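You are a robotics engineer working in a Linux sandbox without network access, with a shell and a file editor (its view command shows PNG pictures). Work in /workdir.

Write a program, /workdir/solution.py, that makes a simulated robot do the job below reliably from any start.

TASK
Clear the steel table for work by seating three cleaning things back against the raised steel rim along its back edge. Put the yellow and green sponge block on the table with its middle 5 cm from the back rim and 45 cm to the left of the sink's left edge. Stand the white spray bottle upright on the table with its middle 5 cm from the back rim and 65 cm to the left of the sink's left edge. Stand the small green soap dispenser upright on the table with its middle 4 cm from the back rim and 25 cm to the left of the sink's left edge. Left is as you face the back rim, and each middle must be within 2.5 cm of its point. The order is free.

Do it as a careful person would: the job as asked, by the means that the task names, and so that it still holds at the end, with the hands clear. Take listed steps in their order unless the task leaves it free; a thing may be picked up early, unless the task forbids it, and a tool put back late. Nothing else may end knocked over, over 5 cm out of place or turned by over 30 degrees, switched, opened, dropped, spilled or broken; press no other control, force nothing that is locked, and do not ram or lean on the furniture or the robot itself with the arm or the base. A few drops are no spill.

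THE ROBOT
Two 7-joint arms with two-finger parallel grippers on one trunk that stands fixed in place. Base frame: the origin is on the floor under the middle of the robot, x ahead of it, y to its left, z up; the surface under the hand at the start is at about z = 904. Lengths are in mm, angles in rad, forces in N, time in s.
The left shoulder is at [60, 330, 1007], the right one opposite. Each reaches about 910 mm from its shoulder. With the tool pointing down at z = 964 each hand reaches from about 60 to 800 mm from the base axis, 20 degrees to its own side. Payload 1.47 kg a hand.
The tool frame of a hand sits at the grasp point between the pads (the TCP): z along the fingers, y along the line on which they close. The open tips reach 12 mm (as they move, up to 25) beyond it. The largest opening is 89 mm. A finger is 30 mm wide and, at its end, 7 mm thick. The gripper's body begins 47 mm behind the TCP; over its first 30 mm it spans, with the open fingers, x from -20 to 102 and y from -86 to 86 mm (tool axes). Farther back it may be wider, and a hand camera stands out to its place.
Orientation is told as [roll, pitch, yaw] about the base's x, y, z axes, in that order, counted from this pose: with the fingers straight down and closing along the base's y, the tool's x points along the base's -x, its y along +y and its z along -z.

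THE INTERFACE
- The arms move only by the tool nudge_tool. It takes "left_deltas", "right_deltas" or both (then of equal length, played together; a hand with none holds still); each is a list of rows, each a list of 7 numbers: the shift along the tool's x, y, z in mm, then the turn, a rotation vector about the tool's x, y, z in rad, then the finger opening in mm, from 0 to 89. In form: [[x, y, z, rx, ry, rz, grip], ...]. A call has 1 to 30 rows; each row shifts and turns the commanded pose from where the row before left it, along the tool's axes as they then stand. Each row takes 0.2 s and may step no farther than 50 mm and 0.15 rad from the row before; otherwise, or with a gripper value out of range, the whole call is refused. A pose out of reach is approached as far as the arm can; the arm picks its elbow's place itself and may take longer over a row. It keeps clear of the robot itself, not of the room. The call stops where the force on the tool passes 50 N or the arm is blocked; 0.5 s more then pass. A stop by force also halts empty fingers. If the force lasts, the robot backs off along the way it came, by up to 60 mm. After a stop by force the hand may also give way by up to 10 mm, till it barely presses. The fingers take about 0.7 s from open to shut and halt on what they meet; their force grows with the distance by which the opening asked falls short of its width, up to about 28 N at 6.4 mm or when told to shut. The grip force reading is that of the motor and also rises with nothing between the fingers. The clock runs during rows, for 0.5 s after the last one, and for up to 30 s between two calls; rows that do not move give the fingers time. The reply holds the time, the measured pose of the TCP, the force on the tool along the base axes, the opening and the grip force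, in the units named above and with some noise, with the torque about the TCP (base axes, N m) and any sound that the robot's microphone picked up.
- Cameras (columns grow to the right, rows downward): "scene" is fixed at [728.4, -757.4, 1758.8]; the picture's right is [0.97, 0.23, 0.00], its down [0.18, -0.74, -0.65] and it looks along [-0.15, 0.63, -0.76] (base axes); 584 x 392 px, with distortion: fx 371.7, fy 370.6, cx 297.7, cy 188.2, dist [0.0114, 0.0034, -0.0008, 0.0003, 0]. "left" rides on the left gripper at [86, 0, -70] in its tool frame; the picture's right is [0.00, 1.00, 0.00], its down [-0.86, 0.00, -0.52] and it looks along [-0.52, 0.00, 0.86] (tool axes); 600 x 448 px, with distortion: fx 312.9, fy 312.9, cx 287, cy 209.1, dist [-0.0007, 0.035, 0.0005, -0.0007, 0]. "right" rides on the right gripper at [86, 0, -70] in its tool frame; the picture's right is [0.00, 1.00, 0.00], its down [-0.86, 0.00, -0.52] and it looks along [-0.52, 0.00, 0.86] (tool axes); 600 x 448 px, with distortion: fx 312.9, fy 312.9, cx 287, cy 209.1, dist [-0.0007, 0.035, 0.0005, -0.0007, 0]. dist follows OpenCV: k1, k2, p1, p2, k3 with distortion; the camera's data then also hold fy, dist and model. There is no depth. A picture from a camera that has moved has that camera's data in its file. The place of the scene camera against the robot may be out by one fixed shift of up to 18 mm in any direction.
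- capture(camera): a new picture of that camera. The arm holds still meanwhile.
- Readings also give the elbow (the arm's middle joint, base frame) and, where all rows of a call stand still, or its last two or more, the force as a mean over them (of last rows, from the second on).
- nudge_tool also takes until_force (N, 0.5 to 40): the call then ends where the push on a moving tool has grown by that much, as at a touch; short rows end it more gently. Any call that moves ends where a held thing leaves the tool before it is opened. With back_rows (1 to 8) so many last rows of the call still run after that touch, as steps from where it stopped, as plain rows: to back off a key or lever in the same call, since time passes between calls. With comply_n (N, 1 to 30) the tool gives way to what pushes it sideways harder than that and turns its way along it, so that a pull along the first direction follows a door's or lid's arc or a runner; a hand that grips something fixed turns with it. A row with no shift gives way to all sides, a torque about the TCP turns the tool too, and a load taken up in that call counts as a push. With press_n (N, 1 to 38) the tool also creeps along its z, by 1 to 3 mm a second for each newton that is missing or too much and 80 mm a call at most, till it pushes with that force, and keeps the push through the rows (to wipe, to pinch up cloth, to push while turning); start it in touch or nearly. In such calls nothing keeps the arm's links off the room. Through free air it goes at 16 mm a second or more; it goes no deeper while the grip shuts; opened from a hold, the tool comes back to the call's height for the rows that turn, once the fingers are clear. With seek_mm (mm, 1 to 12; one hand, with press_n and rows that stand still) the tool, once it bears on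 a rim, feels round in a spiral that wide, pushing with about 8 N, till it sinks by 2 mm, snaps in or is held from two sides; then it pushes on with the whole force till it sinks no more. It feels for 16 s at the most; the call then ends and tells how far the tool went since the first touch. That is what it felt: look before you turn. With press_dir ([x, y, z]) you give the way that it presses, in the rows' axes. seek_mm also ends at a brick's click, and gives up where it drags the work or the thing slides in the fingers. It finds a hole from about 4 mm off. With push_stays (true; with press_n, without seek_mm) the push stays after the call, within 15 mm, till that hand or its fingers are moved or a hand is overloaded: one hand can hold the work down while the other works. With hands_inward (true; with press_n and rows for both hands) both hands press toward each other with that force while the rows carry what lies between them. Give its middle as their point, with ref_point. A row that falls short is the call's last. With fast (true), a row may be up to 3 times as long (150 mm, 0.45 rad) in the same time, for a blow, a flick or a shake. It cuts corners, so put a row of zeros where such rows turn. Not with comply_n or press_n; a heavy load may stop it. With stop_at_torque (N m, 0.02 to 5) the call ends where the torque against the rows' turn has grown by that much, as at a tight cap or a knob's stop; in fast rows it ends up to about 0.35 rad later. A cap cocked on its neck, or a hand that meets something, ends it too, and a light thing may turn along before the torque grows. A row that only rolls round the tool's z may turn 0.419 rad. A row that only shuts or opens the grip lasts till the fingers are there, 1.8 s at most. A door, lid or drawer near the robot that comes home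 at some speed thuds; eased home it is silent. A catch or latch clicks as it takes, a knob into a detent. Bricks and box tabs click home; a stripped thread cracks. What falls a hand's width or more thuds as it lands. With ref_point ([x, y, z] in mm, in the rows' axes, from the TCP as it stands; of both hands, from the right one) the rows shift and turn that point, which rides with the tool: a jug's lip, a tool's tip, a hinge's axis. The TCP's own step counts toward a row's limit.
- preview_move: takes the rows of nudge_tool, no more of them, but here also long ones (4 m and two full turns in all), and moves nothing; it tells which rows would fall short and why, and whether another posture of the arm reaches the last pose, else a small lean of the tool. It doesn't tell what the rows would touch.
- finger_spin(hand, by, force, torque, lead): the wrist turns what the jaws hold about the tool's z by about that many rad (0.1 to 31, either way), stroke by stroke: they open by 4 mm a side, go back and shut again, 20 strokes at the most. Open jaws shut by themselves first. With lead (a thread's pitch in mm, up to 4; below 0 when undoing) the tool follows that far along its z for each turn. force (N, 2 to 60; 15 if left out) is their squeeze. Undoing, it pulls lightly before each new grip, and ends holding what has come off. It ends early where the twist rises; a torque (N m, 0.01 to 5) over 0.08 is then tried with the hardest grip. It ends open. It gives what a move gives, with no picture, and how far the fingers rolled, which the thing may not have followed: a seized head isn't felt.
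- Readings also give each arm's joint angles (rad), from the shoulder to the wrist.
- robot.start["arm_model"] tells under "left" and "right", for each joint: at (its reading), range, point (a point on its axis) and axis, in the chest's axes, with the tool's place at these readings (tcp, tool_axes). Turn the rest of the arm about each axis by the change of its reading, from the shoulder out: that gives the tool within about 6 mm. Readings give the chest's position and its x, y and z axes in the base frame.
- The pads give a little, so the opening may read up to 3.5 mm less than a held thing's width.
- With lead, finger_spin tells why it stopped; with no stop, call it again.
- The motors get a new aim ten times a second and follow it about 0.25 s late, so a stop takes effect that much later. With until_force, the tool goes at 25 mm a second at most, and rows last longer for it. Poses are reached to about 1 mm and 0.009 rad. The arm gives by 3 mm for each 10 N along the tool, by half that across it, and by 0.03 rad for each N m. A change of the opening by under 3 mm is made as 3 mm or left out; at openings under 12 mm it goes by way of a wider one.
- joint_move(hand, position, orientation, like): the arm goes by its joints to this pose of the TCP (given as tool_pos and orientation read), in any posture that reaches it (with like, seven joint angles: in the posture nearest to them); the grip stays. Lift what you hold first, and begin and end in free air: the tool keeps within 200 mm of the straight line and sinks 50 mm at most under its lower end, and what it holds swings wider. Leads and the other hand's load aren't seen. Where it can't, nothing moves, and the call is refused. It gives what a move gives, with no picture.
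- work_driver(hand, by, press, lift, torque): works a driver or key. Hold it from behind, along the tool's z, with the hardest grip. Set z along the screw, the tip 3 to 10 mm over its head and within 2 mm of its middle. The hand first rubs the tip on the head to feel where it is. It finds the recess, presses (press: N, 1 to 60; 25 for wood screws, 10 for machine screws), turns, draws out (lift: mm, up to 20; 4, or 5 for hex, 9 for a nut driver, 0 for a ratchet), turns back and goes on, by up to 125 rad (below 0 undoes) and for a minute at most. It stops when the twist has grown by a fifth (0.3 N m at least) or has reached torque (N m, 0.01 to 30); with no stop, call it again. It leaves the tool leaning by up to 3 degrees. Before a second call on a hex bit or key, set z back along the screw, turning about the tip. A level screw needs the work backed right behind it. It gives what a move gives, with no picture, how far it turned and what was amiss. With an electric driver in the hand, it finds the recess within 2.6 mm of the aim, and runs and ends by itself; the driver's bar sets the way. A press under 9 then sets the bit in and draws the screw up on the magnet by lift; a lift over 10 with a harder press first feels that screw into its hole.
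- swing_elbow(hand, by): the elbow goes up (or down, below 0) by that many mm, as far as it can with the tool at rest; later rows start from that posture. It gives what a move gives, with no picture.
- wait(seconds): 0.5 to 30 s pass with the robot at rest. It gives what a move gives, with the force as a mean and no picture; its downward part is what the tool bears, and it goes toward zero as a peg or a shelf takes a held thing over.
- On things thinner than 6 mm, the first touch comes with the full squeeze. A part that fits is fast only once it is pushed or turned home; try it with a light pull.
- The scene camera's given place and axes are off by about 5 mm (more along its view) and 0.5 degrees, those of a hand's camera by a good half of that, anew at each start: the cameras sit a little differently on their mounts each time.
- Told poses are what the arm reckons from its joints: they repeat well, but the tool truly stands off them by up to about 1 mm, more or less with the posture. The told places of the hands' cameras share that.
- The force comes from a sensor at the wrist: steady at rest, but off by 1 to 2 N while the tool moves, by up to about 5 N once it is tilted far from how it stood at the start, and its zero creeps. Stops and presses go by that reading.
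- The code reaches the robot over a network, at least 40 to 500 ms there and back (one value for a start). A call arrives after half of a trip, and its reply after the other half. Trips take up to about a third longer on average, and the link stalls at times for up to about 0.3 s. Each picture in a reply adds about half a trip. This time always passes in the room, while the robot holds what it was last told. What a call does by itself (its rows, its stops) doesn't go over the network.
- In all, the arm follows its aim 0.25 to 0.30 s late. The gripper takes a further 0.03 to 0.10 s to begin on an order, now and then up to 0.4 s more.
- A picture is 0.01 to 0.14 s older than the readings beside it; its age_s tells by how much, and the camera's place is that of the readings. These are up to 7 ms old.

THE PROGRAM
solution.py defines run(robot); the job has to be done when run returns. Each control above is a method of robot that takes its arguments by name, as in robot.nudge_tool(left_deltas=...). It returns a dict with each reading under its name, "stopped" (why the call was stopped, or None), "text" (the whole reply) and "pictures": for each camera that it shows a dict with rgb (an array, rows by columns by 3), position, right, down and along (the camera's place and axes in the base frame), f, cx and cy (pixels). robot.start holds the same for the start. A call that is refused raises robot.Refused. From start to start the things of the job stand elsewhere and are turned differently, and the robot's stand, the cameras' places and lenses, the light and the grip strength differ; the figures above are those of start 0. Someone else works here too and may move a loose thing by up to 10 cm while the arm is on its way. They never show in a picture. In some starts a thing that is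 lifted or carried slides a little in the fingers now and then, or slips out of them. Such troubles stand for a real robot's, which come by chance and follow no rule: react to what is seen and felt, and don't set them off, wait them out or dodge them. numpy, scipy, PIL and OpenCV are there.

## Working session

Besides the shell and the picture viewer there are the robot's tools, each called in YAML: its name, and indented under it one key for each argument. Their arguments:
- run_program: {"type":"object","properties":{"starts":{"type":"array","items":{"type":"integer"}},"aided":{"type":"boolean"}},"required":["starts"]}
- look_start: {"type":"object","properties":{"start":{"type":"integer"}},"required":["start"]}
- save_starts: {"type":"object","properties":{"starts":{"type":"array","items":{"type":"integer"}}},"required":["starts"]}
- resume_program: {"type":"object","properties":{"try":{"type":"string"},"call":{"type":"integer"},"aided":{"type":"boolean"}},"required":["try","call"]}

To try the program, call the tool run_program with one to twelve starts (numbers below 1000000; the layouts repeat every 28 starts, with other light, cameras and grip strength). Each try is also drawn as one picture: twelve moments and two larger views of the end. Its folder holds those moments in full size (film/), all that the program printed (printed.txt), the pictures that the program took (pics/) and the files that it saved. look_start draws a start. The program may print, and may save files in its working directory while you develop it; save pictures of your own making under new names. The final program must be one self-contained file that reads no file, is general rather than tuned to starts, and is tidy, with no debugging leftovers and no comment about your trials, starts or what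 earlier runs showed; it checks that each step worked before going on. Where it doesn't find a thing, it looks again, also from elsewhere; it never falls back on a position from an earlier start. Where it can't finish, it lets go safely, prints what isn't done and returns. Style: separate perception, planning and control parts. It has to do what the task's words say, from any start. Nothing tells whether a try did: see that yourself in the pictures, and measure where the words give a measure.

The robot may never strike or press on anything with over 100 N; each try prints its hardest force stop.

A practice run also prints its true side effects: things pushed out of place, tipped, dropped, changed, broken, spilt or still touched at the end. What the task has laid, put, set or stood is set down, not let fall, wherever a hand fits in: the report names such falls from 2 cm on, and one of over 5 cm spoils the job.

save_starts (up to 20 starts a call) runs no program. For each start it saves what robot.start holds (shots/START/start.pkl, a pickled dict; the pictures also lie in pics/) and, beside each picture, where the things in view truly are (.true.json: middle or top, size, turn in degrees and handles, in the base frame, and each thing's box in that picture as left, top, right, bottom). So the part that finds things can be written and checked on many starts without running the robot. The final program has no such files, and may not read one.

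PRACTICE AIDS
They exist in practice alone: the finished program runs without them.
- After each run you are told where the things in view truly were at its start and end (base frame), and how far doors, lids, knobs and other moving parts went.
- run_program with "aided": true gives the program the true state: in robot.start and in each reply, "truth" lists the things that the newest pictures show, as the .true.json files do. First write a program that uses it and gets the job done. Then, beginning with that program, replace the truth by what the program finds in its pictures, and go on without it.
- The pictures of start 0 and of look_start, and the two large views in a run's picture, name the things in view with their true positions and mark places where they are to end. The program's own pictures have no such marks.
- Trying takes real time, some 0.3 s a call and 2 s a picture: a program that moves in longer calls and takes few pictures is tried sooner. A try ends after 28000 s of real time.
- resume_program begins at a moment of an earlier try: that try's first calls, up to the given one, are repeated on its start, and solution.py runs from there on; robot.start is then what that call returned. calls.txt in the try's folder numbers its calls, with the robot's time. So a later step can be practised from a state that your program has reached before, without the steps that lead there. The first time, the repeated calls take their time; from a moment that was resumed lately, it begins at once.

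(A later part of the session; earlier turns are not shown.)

```bash
cd /workdir; ls; ls runs | tail -5; cat dev/build.sh; wc -l src/*
```

```text
dev
mont.py
pics
runs
shots
solution.py
src
start0
summ.py
v
027_start78
027_start79
027_start80
027_start81
027_start82
#!/bin/sh
cd /workdir; cat src/00_head.py src/10_shapes.py src/20_perception.py src/30_plan.py src/40_control.py src/50_job.py $1 > solution.py; python3 -m pyflakes solution.py 2>/dev/null; python3 -c "import ast;ast.parse(open('solution.py').read())"; wc -l solution.py
   20 src/00_head.py
  209 src/10_shapes.py
  377 src/20_perception.py
  488 src/30_plan.py
  146 src/40_control.py
  317 src/50_job.py
 1557 total
```

```bash
cd /workdir; cat src/00_head* src/10_shapes* src/20_perception*
```

```text
"""Seat a sponge, a spray bottle and a soap dispenser along the back rim of a steel table.

Parts: shapes (what things, room and robot look like), perception (pictures to poses),
planning (poses to checked tool paths), control (paths to robot calls) and the job itself.
Lengths are in mm and angles in rad, in the base frame unless said otherwise.
"""
from collections import namedtuple
from copy import copy
from functools import cache
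from itertools import islice, product

import cv2
import numpy as np
from scipy.spatial.transform import Rotation

TABLE_Z = 904.0
DEG = np.pi / 180
UP = np.array([0.0, 0.0, 1.0])
HANDS = ("left", "right")


# ======================================================================================
# Shapes
# ======================================================================================

class Frame:
    """A rigid pose: origin p and axes R (as columns)."""

    def __init__(self, p=(0, 0, 0), R=np.eye(3)):
        self.p, self.R = np.array(p, float), np.array(R, float)

    def __mul__(self, other):
        return Frame(self.p + self.R @ other.p, self.R @ other.R)

    def inverse(self):
        return Frame(-self.R.T @ self.p, self.R.T)

    def outward(self, points):
        return np.asarray(points, float) @ self.R.T + self.p

    def inward(self, points):
        return (np.asarray(points, float) - self.p) @ self.R

    def shifted(self, by):
        return Frame(self.p + by, self.R)

    def angle_to(self, other):
        return np.arccos(np.clip((np.sum(self.R * other.R) - 1) / 2, -1, 1))

    @property
    def yaw(self):
        return np.arctan2(self.R[1, 0], self.R[0, 0])


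def turn(axis, angle):
    """The rotation about coordinate axis 0, 1 or 2."""
    R = np.eye(3)
    i, j = (axis + 1) % 3, (axis + 2) % 3
    R[i, i] = R[j, j] = np.cos(angle)
    R[j, i], R[i, j] = np.sin(angle), -np.sin(angle)
    return R


def wrap(angle):
    return (angle + np.pi) % (2 * np.pi) - np.pi


def on_table(x, y, yaw=0.0):
    return Frame((x, y, TABLE_Z), turn(2, yaw))


class Solid:
    """A union of upright prisms: rows of (x, y, half x, half y, corner radius, bottom, top)."""

    def __init__(self, prisms):
        x, y, a, b, self.radius, bottom, top = np.array(prisms, float).T
        self.middle = np.column_stack([x, y, (bottom + top) / 2])
        self.half = np.column_stack([a - self.radius, b - self.radius, (top - bottom) / 2])
        self.low = np.array([min(x - a), min(y - b), min(bottom)])
        self.high = np.array([max(x + a), max(y + b), max(top)])

    def distance(self, points):
        """Signed distance of points, given in the solid's own frame."""
        d = np.abs(points[:, None] - self.middle) - self.half
        side = (np.hypot(np.maximum(d[..., 0], 0), np.maximum(d[..., 1], 0))
                + np.minimum(np.maximum(d[..., 0], d[..., 1]), 0) - self.radius)
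        outside = np.hypot(np.maximum(side, 0), np.maximum(d[..., 2], 0))
        return (outside + np.minimum(np.maximum(side, d[..., 2]), 0)).min(axis=1)

    def touches(self, points, radii):
        near = np.all((points > self.low - radii[:, None]) & (points < self.high + radii[:, None]), axis=1)
        return near.any() and bool((self.distance(points[near]) < radii[near]).any())


def block(x0, x1, y0, y1, bottom, top):
    return (x0 + x1) / 2, (y0 + y1) / 2, (x1 - x0) / 2, (y1 - y0) / 2, 0, bottom, top


def post(x, y, radius, bottom, top):
    return x, y, radius, radius, radius, bottom, top


def ring(z, x, a, b, radius, per_corner=5):
    """Points round a level rounded rectangle."""
    angles = np.concatenate([np.linspace(k, k + 1, per_corner) for k in range(4)]) * np.pi / 2
    signs = np.repeat([(1, 1), (-1, 1), (-1, -1), (1, -1)], per_corner, axis=0)
    xy = signs * (a - radius, b - radius) + radius * np.column_stack([np.cos(angles), np.sin(angles)])
    return np.column_stack([xy[:, 0] + x, xy[:, 1], np.full(len(xy), float(z))])


PLAIN, GREEN, YELLOW, ORANGE, PARTLY_GREEN, PARTLY_ORANGE = range(1, 7)


class Shape:
    """A thing in its own frame: origin under its middle, x along its width, z up.

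    It is built of parts (colour, sections); a section is (z, x, half x, half y, corner radius).
    """

    def __init__(self, body, head=()):
        self.slabs, prisms, head_prisms = [], [], []
        for index, (colour, sections) in enumerate([*body, *head]):
            for lower, upper in zip(sections, sections[1:]):
                self.slabs.append((colour, ring(*lower), ring(*upper)))
                lower, upper = np.array(lower, float), np.array(upper, float)
                count = 1 + int(np.abs(upper - lower)[1:4].max() / 4)
                for k in range(count):
                    z, x, a, b, radius = lower + (upper - lower) * (k + 0.5) / count
                    half = (upper[0] - lower[0]) / count / 2
                    (prisms if index < len(body) else head_prisms).append((x, 0, a, b, radius, z - half, z + half))
        self.colours = [colour for colour, _, _ in self.slabs]
        self.corners = np.array([np.vstack(rings) for _, *rings in self.slabs])
        self.solid, self.head = Solid(prisms + head_prisms), Solid(head_prisms) if head else None
        self.hull = np.unique(self.corners.reshape(-1, 3).round(1), axis=0)
        self.middle = np.array([(self.solid.low[0] + self.solid.high[0]) / 2, 0, self.solid.high[2] / 2])

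    def lowest(self, pose):
        return pose.outward(self.hull)[:, 2].min()


SPRAY, SOAP, SPONGE = "spray bottle", "soap dispenser", "sponge"
SHAPES = {
    SPRAY: Shape([
        (PLAIN, [(0, 0, 50, 26, 26), (7, 0, 52, 27.5, 27.5)]),
        (PARTLY_ORANGE, [(7, 0, 52, 27.5, 27.5), (45, 0, 52, 27.5, 27.5), (97, 0, 52, 27.5, 27.5)]),
        (PLAIN, [(97, 0, 52, 27.5, 27.5), (110, 0, 50, 26.5, 26.5), (147, 0, 32, 18, 18), (170, 0, 17, 14.5, 14.5),
                 (178, 0, 13.5, 13.5, 13.5), (207.5, 0, 13.5, 13.5, 13.5)]),
        (ORANGE, [(207.5, 0, 16, 16, 16), (227, 0, 16, 16, 16)]),
        (ORANGE, [(227, 0, 11.5, 11.5, 11.5), (239, 0, 11.5, 11.5, 11.5)]),
    ], [
        (PLAIN, [(228, -33, 5, 12, 3), (239, -23, 14, 12, 3)]),
        (PLAIN, [(239, -12.5, 24.5, 12, 3), (250, 6, 40, 12, 3), (263, 9, 37, 12, 3), (268, 16, 30, 10, 3)]),
        (ORANGE, [(252, 52.5, 6.5, 7.5, 2), (266, 52.5, 6.5, 7.5, 2)]),
        (ORANGE, [(200, 42, 2, 6, 1), (223, 43.5, 3.5, 6.5, 1), (246, 37.5, 4, 6.5, 1)]),
    ]),
    SOAP: Shape([
        (GREEN, [(0, 0, 37, 22.5, 22.5), (4, 0, 39, 24, 24), (19, 0, 39, 24, 24)]),
        (PARTLY_GREEN, [(19, 0, 39, 24, 24), (71, 0, 39, 24, 24)]),
        (GREEN, [(71, 0, 39, 24, 24), (79, 0, 38, 23, 23), (86.5, 0, 31.5, 20, 20), (107, 0, 12.5, 12.5, 12.5),
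                 (119, 0, 12.5, 12.5, 12.5)]),
        (PLAIN, [(119, 0, 15.5, 15.5, 15.5), (133, 0, 15.5, 15.5, 15.5)]),
        (PLAIN, [(133, 0, 4, 4, 4), (157, 0, 4, 4, 4)]),
    ], [
        (PLAIN, [(157, 1, 12, 10.5, 4.5), (165.5, 1, 12, 10.5, 4.5)]),
        (PLAIN, [(157, 16, 6, 9.3, 2), (164.5, 16, 6, 9.3, 2)]),
        (PLAIN, [(157, 29, 9.5, 7, 5), (164.5, 29, 9.5, 7, 5)]),
        (PLAIN, [(151, 33, 3, 3, 3), (157, 33, 3, 3, 3)]),
    ]),
    SPONGE: Shape([
        (YELLOW, [(0, 0, 47, 32, 7), (24, 0, 47, 32, 7)]),
        (GREEN, [(24, 0, 47, 32, 7), (32, 0, 47, 32, 7)]),
    ]),
}
# Where each thing shows its colour: (colour, [(distance ahead of its axis, height)]).
MARKS = {SPRAY: (ORANGE, [(52, 260), (42, 222), (0, 218), (0, 55)]), SOAP: (GREEN, [(0, 85), (0, 45)]),
         SPONGE: (GREEN, [(0, 32)])}

# The bench frame lies on the table where the line of the sink's left edge meets the back rim;
# its x points into the rim and its y to the left.
GOALS = {SPRAY: (-50.0, 650.0), SOAP: (-40.0, 250.0), SPONGE: (-50.0, 450.0)}
TABLE_DEPTH, TABLE_LENGTH, RIM_HEIGHT = 680.0, 1290.0, 100.0
SINK_MIDDLE, SINK_HALF, SINK_CORNER = (-385.0, -192.5), 200.0, 70.0        # its outline as it looks from above
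TABLE_TOP = Solid([block(-TABLE_DEPTH, 40, -1000, TABLE_LENGTH, -300, 0)])
BACK_RIM = Solid([block(0, 300, -1000, TABLE_LENGTH, 0, RIM_HEIGHT), block(20, 300, -1000, TABLE_LENGTH, 0, 1500)])
FITTINGS = Solid([
    block(-1500, 40, TABLE_LENGTH, TABLE_LENGTH + 300, -300, 1500),     # side wall
    block(-320, -60, -290, -155, 0, 380),                               # tap and overflow tube
    post(-385, -440, 60, 0, 280),                                       # dish soap
    block(-775, -555, 990, 1080, -60, 18),                              # can opener: plate
    block(-768, -675, 1008, 1058, -150, 115),                           # can opener: head
    block(-925, -725, 1013, 1053, 85, 152),                             # can opener: crank
    block(-250, 0, 1105, TABLE_LENGTH, 0, 110),                         # cup and box in the corner
])
STAND = Solid([post(-105, 0, 30, 700, 1550), post(-105, 0, 90, 1550, 1800)])


def finger_reach(opening):
    """How far the finger tips stand out beyond the TCP."""
    return np.sqrt(54.7 ** 2 - (35 - (89 - opening) / 2) ** 2) - 30


@cache
def finger_spheres(opening):
    """Spheres (x, y, z, radius) in the tool frame that fill the two fingers."""
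    tip, half = finger_reach(opening), opening / 2
    one = [(x, half + 3.5, tip - 3.5, 3.5) for x in (-11.5, 0, 11.5)]
    one += [(x, half + 7, tip - back, 7) for x in (-8, 8) for back in (16, 26, 36)]
    one += [(0, half + 13, tip - 52, 13), (0, 0.72 * half + 41, tip - 78, 14)]
    return np.array(one + [(x, -y, z, r) for x, y, z, r in one])


# Edges (from, to, outward) of an open finger that its hand's camera sees against the room.
FINGER_EDGES = [((15, 52, 9), (15, 52, -4), (0, 1, 0)), ((15, 46, 10.8), (15, 50, 10.8), (0, 0, 1)),
                ((11, 44.6, 11), (-10, 44.6, 11), (0, -1, 0)), ((-15, 44.7, 6), (-15, 44.7, -20), (0, -1, 0))]

PALM_SPHERES = np.array(
    [(x, y, -66, 20) for x in (-17, 17) for y in (-32, 0, 32)]
    + [(0, y, z, 40) for y in (-16, 16) for z in (-95, -128)]
    + [(-38, 0, -100, 30), (90, 0, -83, 22), (62, 0, -104, 18), (0, 0, -170, 48)], float)

# Spheres (link, x, y, z, radius) of the arm when it points straight up, counted from its shoulder.
ARM_SPHERES = np.array(
    [(0, 0, 0, z, 70) for z in (-220, -150, -80)]
    + [(2, 0, y, 0, 62) for y in (-55, 0, 55)] + [(2, 0, y, 90, 55) for y in (-40, 40)] + [(2, 0, 0, 160, 55)]
    + [(3, 15, 0, 225, 55)] + [(3, 52, y, 293, 55) for y in (-60, 0, 60)]
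    + [(4, 10, y, 355, 50) for y in (-45, 45)] + [(4, -25, 0, z, 50) for z in (410, 465)]
    + [(5, -25, y, 520, 42) for y in (-25, 25)] + [(5, -25, y, z, 42) for y in (-48, 48) for z in (578, 635)]
    + [(6, -25, 0, 635, 48), (6, -63, 0, 640, 48), (6, -101, 0, 632, 44), (6, -101, 0, 675, 44)], float)



# ======================================================================================
# Perception
# ======================================================================================

OUTLINE_WEIGHT = 3.0                                # of a pixel of outline against one of colour
LEAST_FIT = {SPRAY: 0.6, SOAP: 0.68, SPONGE: 0.78}


def ramp(value, start, end):
    """0 at `start`, 1 at `end` and level beyond them."""
    return np.clip((value - start) / (end - start), 0, 1)


def camera_frame(picture):
    return Frame(picture["position"], np.column_stack([picture[k] for k in ("right", "down", "along")]))


class View:
    """An undistorted picture, its camera and what each pixel says about colours and edges."""

    def __init__(self, picture, shift=(0, 0, 0), shrink=1):
        self.camera = camera_frame(picture) * Frame(shift)
        focal, centre = np.array([picture["f"], picture["fy"]]), np.array([picture["cx"], picture["cy"]])
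        lens = np.array([[focal[0], 0, centre[0]], [0, focal[1], centre[1]], [0, 0, 1]])
        rgb = cv2.undistort(np.asarray(picture["rgb"], np.float32), lens, np.array(picture["dist"], float))
        rgb = cv2.resize(rgb, None, fx=1 / shrink, fy=1 / shrink, interpolation=cv2.INTER_AREA)
        rgb = cv2.GaussianBlur(rgb, (0, 0), 0.7 / shrink)
        self.focal, self.centre = focal / shrink, (centre + 0.5) / shrink - 0.5
        self.size = np.array(rgb.shape[1::-1])
        grey = rgb.mean(axis=2)
        lit = rgb[(grey >= min(80, np.median(grey))) & (rgb.max(axis=2) <= max(245, np.median(rgb.max(axis=2))))] + 1
        logs = np.log(rgb / np.median(lit / lit.mean(axis=1, keepdims=True), axis=0) + 12)
        a, b = logs[..., 1] - logs[..., 0], logs[..., 1] - logs[..., 2]
        hue, strength = np.degrees(np.arctan2(b, a)) % 360, np.hypot(a, b)

        def tint(low, high, least):
            return ramp(hue, low - 5, low + 5) * ramp(hue, high + 5, high - 5) * ramp(strength, 0.7 * least, 1.3 * least)

        green, yellow, orange = tint(18, 72, 0.22), tint(72, 108, 0.3), tint(110, 158, 0.33)
        self.masks, self.red = {GREEN: green, YELLOW: yellow, ORANGE: orange}, tint(166, 205, 0.5)
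        self.dark = ramp(grey / np.median(lit), 0.5, 0.36) * ramp(strength, 0.3, 0.17)
        self.shade = np.log(grey + 20)
        # The fingers are dark and may hide anything, so a dark pixel speaks against no colour.
        seen = 1 - self.dark
        self.evidence = np.zeros((7, *grey.shape), np.float32)
        for colour, mask in self.masks.items():
            self.evidence[colour] = mask - (1 - mask) * seen
        self.evidence[PLAIN] = -(green + yellow + orange + self.red)
        self.evidence[PARTLY_GREEN], self.evidence[PARTLY_ORANGE] = 0.7 * green, 0.5 * (orange + yellow)
        self.open = cv2.erode(seen, np.ones((5, 5)))
        slope = np.array(np.gradient(cv2.GaussianBlur(self.shade, (0, 0), 0.7)))
        self.normals = slope / np.hypot(np.hypot(*slope), 0.015) * self.open

    def project(self, points):
        """Pixels of points; those behind the camera land far outside the picture."""
        local = self.camera.inward(points)
        return local[..., :2] / np.maximum(local[..., 2:], 10) * self.focal + self.centre

    def at_height(self, pixel, height):
        """The point that a pixel shows at a height over the table, or None if it looks past that level."""
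        ray = self.camera.R @ np.append((np.asarray(pixel) - self.centre) / self.focal, 1)
        length = (TABLE_Z + height - self.camera.p[2]) / ray[2]
        return self.camera.p + length * ray if 0 < length < 2000 else None

    def sample(self, image, points):
        """An image's values at a grid of points; NaN outside the picture."""
        pixels = np.clip(self.project(points), -10, 2000).astype(np.float32)
        return cv2.remap(image.astype(np.float32), pixels, None, cv2.INTER_LINEAR, borderValue=np.nan)

    def draw(self, shape, pose):
        """The colours of a thing as this camera would see it, and the part of the picture that they fill."""
        corners = pose.outward(shape.corners)
        pixels = np.clip(self.project(corners), -2000, 2000)
        low = np.maximum(pixels.min(axis=(0, 1)) - 3, 0).astype(int)
        high = np.minimum(pixels.max(axis=(0, 1)) + 4, self.size).astype(int)
        if np.any(high - low < 4):
< truncated lines 308-309 >
...high - low)[::-1], np.uint8)
        spokes = pixels - pixels.mean(axis=1, keepdims=True)
        pixels -= 0.5 * spokes / (np.linalg.norm(spokes, axis=2, keepdims=True) + 0.1)     # filling adds half a pixel
        outlines = ((pixels - low) * 16).round().astype(np.int32)
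        for index in np.argsort(-np.linalg.norm(corners.mean(axis=1) - self.camera.p, axis=1)):
            cv2.fillConvexPoly(drawn, cv2.convexHull(outlines[index]), shape.colours[index], shift=4)
        return drawn, np.s_[low[1]:high[1], low[0]:high[0]]

    def compare(self, shape, pose):
        """Holds a thing against the picture: (score, pixels of its colours and outline found, and in sight)."""
        drawn, window = self.draw(shape, pose)
        votes = np.take_along_axis(self.evidence[(slice(None), *window)], drawn[None], axis=0)[0]
        coloured = votes[(drawn >= GREEN) & (drawn <= ORANGE)]
        body = np.minimum(drawn, 1)
        down, right = (cv2.Sobel(body, cv2.CV_32F, k, 1 - k, scale=OUTLINE_WEIGHT / 8) for k in (0, 1))
        outline = np.sum(np.sqrt(down * down + right * right) * self.open[window])
        edges = np.abs(down * self.normals[0][window] + right * self.normals[1][window]).sum()
        return np.array([votes.sum() + edges - 0.3 * outline, coloured[coloured > 0].sum() + edges,
                         np.abs(coloured).sum() + outline])

    def without(self, shape, pose):
        """A copy in which the pixels of a known thing speak neither for nor against another one."""
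        drawn, window = self.draw(shape, pose)
        keep, other = np.ones(self.open.shape, np.float32), copy(self)
        keep[window] = cv2.dilate(drawn, np.ones((5, 5))) == 0
        other.evidence, other.normals, other.open = self.evidence * keep, self.normals * keep, self.open * keep
        other.masks = {colour: mask * keep for colour, mask in self.masks.items()}
        return other


def blobs(mask, least):
    """(centre, pixels) of each patch of a soft mask that has at least so many pixels."""
    count, labels, stats, centres = cv2.connectedComponentsWithStats((mask > 0.5).astype(np.uint8))
    return [(centres[k], np.argwhere(labels == k)[:, ::-1]) for k in range(1, count) if stats[k, 4] >= least]


def climb(score, steps, halvings):
    """The offsets near zero at which `score` is highest, found with steps that halve."""
    best, steps = np.zeros(len(steps)), np.diag(np.array(steps, float))
    top = score(best)
    for _ in range(halvings):
        for _ in range(8):
            before = top
            for step in steps:
                for trial in (best + step, best - step):
                    value = score(trial)
                    if value > top:
                        best, top = trial, value
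                        break
            if top == before:
                break
        steps /= 2
    return best


def find_camera_shift(views, mount):
    """How far a hand camera sits off its told `mount`, along its own axes, from the outline of the open fingers."""
    inner, outer = (mount.inward([(point + side * np.array(outward)) * (1, hand, 1) for start, end, outward in FINGER_EDGES
                                  for point in np.linspace(start, end, 8) for hand in (1, -1)]) for side in (-0.7, 0.7))

    def scores(shifts):
        steps = [view.sample(view.shade, view.camera.outward(outer - shifts[:, None]))
                 - view.sample(view.shade, view.camera.outward(inner - shifts[:, None])) for view in views]
        return np.nan_to_num(steps).mean(axis=(0, 2)) - 2e-4 * np.sum(shifts ** 2, axis=1)

    shifts = np.array(list(product(np.arange(-8.0, 8.1), repeat=3)))
    start = shifts[scores(shifts).argmax()]
    shift = start + climb(lambda d: scores((start + d)[None])[0], (0.5, 0.5, 0.5), 3)
    return shift if scores(shift[None])[0] > 0.3 else np.zeros(3)


def find_sink(views):
    """The bench frame at which the sink's outline best parts bright steel from the darker basin."""
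    cell = 2.5
    xs, ys = np.arange(0, 1200, cell), np.arange(-1250, 450, cell)
    grid = np.stack(np.broadcast_arrays(xs[:, None], ys, TABLE_Z), axis=-1)
    slopes, counts = np.zeros((2, *grid.shape[:2]), np.float32), np.zeros(grid.shape[:2])
    for view in views:
        slope = np.array(np.gradient(cv2.GaussianBlur(view.sample(view.shade, grid), (0, 0), 1.0)))
        length = np.hypot(*slope)
        slopes += np.nan_to_num(slope / (length + 0.05))
        counts += np.isfinite(length)
    slopes /= np.sqrt(np.maximum(counts, 1))
    straight, quarter = SINK_HALF - SINK_CORNER, np.linspace(0, np.pi / 2, 12)
    normals = np.vstack([np.tile((1, 0), (30, 1)), np.column_stack([np.cos(quarter), np.sin(quarter)])])
    points = np.column_stack([np.full(42, straight), np.r_[np.linspace(-straight, straight, 30), [straight] * 12]])
    sides = [turn(2, k * np.pi / 2)[:2, :2].T for k in range(4)]
    points = np.vstack([(points + SINK_CORNER * normals) @ side for side in sides]) + SINK_MIDDLE
    normals = np.vstack([normals @ side for side in sides])

    def scores(origins, yaw):
        R = turn(2, yaw)[:2, :2].T
        cells = ((origins[:, None] + points @ R - (xs[0], ys[0]))[..., ::-1] / cell).astype(np.float32)
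        return sum(cv2.remap(slope, cells, None, cv2.INTER_LINEAR) @ part for slope, part in zip(slopes, (normals @ R).T))

    origins = np.array(list(product(np.arange(650, 1100, 5.0), np.arange(-850, 200, 5.0))))
    rough = [(scores(origins, yaw), yaw) for yaw in np.arange(-12, 13, 2) * DEG]
    values, yaw = max(rough, key=lambda row: row[0].max())
    start = np.append(origins[values.argmax()], yaw)
    x, y, yaw = start + climb(lambda d: scores((start + d)[None, :2], (start + d)[2])[0], (3, 3, 0.5 * DEG), 3)
    return on_table(x, y, yaw) if values.max() > 25 else None


def find_bench(views):
    """The bench frame from the sink's outline and the bright line at the foot of the rim, or None."""
    sink = find_sink(views)
    if sink is None:
        return None
    across, feet = np.arange(-45.0, 46.0), []
    for view, shift in product(views, (-150, 0, 150)):
        along = sink.inward(view.camera.p)[1] + shift + np.arange(-70.0, 71.0, 5.0)
        strip = view.sample(view.shade, sink.outward(np.stack(np.broadcast_arrays(across, along[:, None], 0), axis=-1)))
        if np.isfinite(strip).all() and -100 < along.mean() < TABLE_LENGTH - 250:
            profile = np.median(strip, axis=0)
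            ridge = (2 * profile[6:-6] - profile[:-12] - profile[12:])[9:-9]
            if ridge.max() > 0.06:
                feet.append((across[15 + ridge.argmax()] + 1, along.mean()))
    if len(feet) < 2:
        return None
    x, y = np.transpose(feet)
    good = np.abs(x - np.median(x)) < 16
    feet = sink.outward(np.column_stack([x, y, np.zeros(len(x))])[good])
    yaw = -np.polyfit(feet[:, 1], feet[:, 0], 1)[0] if np.ptp(feet[:, 1]) > 400 else sink.yaw
    axes = on_table(0, 0, yaw if abs(yaw) > 1.2 * DEG else 0.0)     # less than that is the cameras' own error
    edge = sink.outward((SINK_MIDDLE[0], 0, 0))
    return axes * Frame((axes.inward(feet)[:, 0].mean(), axes.inward(edge)[1], 0))


def on_work_top(bench, point):
    x, y, _ = bench.inward(point)
    return -TABLE_DEPTH < x < 0 and -150 < y < TABLE_LENGTH - 190


def find_litter(views, bench):
    """Small red or black things on the table, as rows (x, y, radius, height)."""
    found = []
    for view in views:
        for mask, height in ((view.red, 8), (view.dark, 30)):
            for centre, pixels in blobs(mask, 60):
                place = view.at_height(centre, height / 2)
                if place is None or not on_work_top(bench, place) or bench.inward(place)[1] < 40:
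                    continue
                scale = view.camera.inward(place)[2] / view.focal[0]
                radius = scale * cv2.minEnclosingCircle(pixels.astype(np.float32))[1]
                filled = len(pixels) * scale ** 2 / (np.pi * radius ** 2)
                if 15 < radius < 60 and filled > (0.3 if mask is view.red else 0.6):
                    found.append((filled, *place[:2], radius + 3, height))
    litter = []
    for _, *item in sorted(found, reverse=True):
        if all(np.hypot(item[0] - x, item[1] - y) > radius for x, y, radius, _ in litter):
            litter.append(tuple(item))
    return litter


# `fit` is the share of a thing's colours and outline that the views show where they should; `extent` is how
# many pixels of these are in sight.
Sighting = namedtuple("Sighting", "pose score fit extent")


def weigh(name, views, pose):
    """How well a pose explains the views; one in which the thing is hidden counts only a little against it."""
    rows = np.array([view.compare(SHAPES[name], pose) for view in views])
    score, found, extent = np.where(rows[:, 0] < 0, 0.3, 1.0) @ rows
    return Sighting(pose, score, found / max(extent, 1), extent)


def is_sure(name, sighting):
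    return sighting.extent > 700 and sighting.fit > LEAST_FIT[name]


def fit_standing(name, views, pose, step=8.0):
    """The best sighting of a thing that stands on the table near a pose."""
    def at(change):
        return on_table(*(pose.p[:2] + turn(2, bearing)[:2, :2] @ change[:2]), pose.yaw + change[2])

    bearing = np.arctan2(*(pose.p - views[0].camera.p)[1::-1])
    return weigh(name, views, at(climb(lambda d: weigh(name, views, at(d)).score, (step, step, 1.5 * step * DEG), 4)))


def search(name, views, bench):
    """Sightings of a standing thing anywhere on the table, best first, grown from patches of its colours."""
    colour, marks = MARKS[name]
    guesses = {}
    for view in views:
        for (centre, _), (ahead, height) in product(blobs(view.masks[colour], 8), marks):
            point = view.at_height(centre, height)
            for yaw in range(0, 360, 30) if point is not None else ():
                pose = on_table(*point[:2], yaw * DEG) * Frame((-ahead, 0, 0))
                if on_work_top(bench, pose.p):
                    guesses[(*(pose.p[:2] / 10).round(), yaw)] = pose
    ranked, tried = sorted((weigh(name, views, pose) for pose in guesses.values()), key=lambda s: -s.score), []
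    for guess in ranked:
        if len(tried) < 6 and all(np.linalg.norm(guess.pose.p - pose.p) > 40 or guess.pose.angle_to(pose) > 1.2
                                  for pose in tried):
            tried.append(guess.pose)
    return sorted((fit_standing(name, views, pose) for pose in tried), key=lambda s: -s.score)


def apart_from(views, things, name):
    """The views without the other things."""
    for other, pose in things.items():
        if other != name:
            views = [view.without(SHAPES[other], pose) for view in views]
    return views


def find_things(views, bench):
    """The poses of the things that the views show for sure. The sponge goes first: its green would mislead."""
    things = {}
    for name in (SPONGE, SOAP, SPRAY):
        sightings = [s for s in search(name, apart_from(views, things, name), bench) if is_sure(name, s)]
        if sightings:
            things[name] = sightings[0].pose
    return things


def track(name, views, things, bench):
    """Where the views show a thing now, at or near its known pose; None if they don't show it for sure."""
    views, known = apart_from(views, things, name), things[name]
    sighting = fit_standing(name, views, known, 5.0)
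    if is_sure(name, sighting) and np.linalg.norm(sighting.pose.p - known.p) < 10:
        return sighting.pose
    near = [s for s in [sighting, *search(name, views, bench)]
            if is_sure(name, s) and np.linalg.norm(s.pose.p - known.p) < 130]
    return max(near, key=lambda s: s.score).pose if near else None


def has_moved(name, view, things, pose):
    """Whether a view shows a thing at a new pose, well in sight, and speaks against its known one."""
    middle = view.project(pose.outward(SHAPES[name].middle))
    if np.linalg.norm(pose.p - things[name].p) < 20 or np.any(middle < 0) or np.any(middle > view.size):
        return False
    views = apart_from([view], things, name)
    return weigh(name, views, things[name]).score < 0.4 * weigh(name, views, pose).score


def slipped(load, slip):
    """The pose in the tool of a thing that was at `load`, after a slip (along x, along z, swing, lean, twist)."""
    x, z, swing, lean, twist = slip
    return Frame(R=turn(2, lean) @ turn(1, swing)) * Frame((x, 0, z)) * load * Frame(R=turn(2, twist))


def find_slip(name, view, tool, load, last):
    """How a held thing has slipped from `load`, searched for near the `last` slip; None if it is not in the hand."""
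    def score(slip):
        doubt = np.sum(np.log1p(((slip - last) / (3, 3, DEG, DEG, 2 * DEG)) ** 2)) + max(slip[:2] @ up, 0) ** 2
        return view.compare(SHAPES[name], tool * slipped(load, slip))[0] - 8 * doubt

    def refine(start, halvings):
        return start + climb(lambda change: score(start + change), (4, 4, 3 * DEG, 3 * DEG, 6 * DEG), halvings)

    up = tool.R[2, [0, 2]]
    falls = [np.array([*(-drop * up), swing * DEG, lean * DEG, 0])
             for drop, swing, lean in product((0, 11, 22), (-9, 0, 9), (-9, 0, 9)) if drop or not lean]
    slip = refine(max((refine(start, 1) for start in [last, *falls]), key=score), 3)
    return slip if np.hypot(*slip[:2]) < 45 and is_sure(name, weigh(name, [view], tool * slipped(load, slip))) else None


class Hold:
    """How a carried thing lies in the fingers."""

    def __init__(self, name, load):
        self.name, self.load, self.slip, self.sag = name, load, np.zeros(5), 0.0

    def begin(self, view, tool):
        """Takes in a view of the thing freshly gripped on the table; drops are counted from there."""
        self.slip, self.sag = np.zeros(5), 0.0
        self.update(view, tool)
        self.sag = self.drop(tool)

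    def update(self, view, tool):
        """Takes in a view; tells whether it shows the thing in the hand."""
        slip = find_slip(self.name, view, tool, self.load, self.slip)
        if slip is not None:
            self.slip = slip
        return slip is not None

    def pose(self, tool):
        return tool * slipped(self.load, self.slip)

    def drop(self, tool):
        """How far the thing has slid down."""
        middle = SHAPES[self.name].middle
        return ((tool * self.load).outward(middle) - self.pose(tool).outward(middle))[2] - self.sag


class Eyes:
    """The hand cameras, each calibrated against its own fingers."""

    def __init__(self, robot, tools):
        self.robot, self.shifts = robot, dict.fromkeys(HANDS, (0, 0, 0))
        self.mounts = {hand: tools[hand].inverse() * camera_frame(robot.start["pictures"][hand]) for hand in HANDS}

    def view(self, hand, shrink=1):
        return View(self.robot.capture(camera=hand)["pictures"][hand], self.shifts[hand], shrink)

    def calibrate(self, hand):
        self.shifts[hand] = find_camera_shift([View(self.robot.start["pictures"][hand]), self.view(hand)], self.mounts[hand])
```

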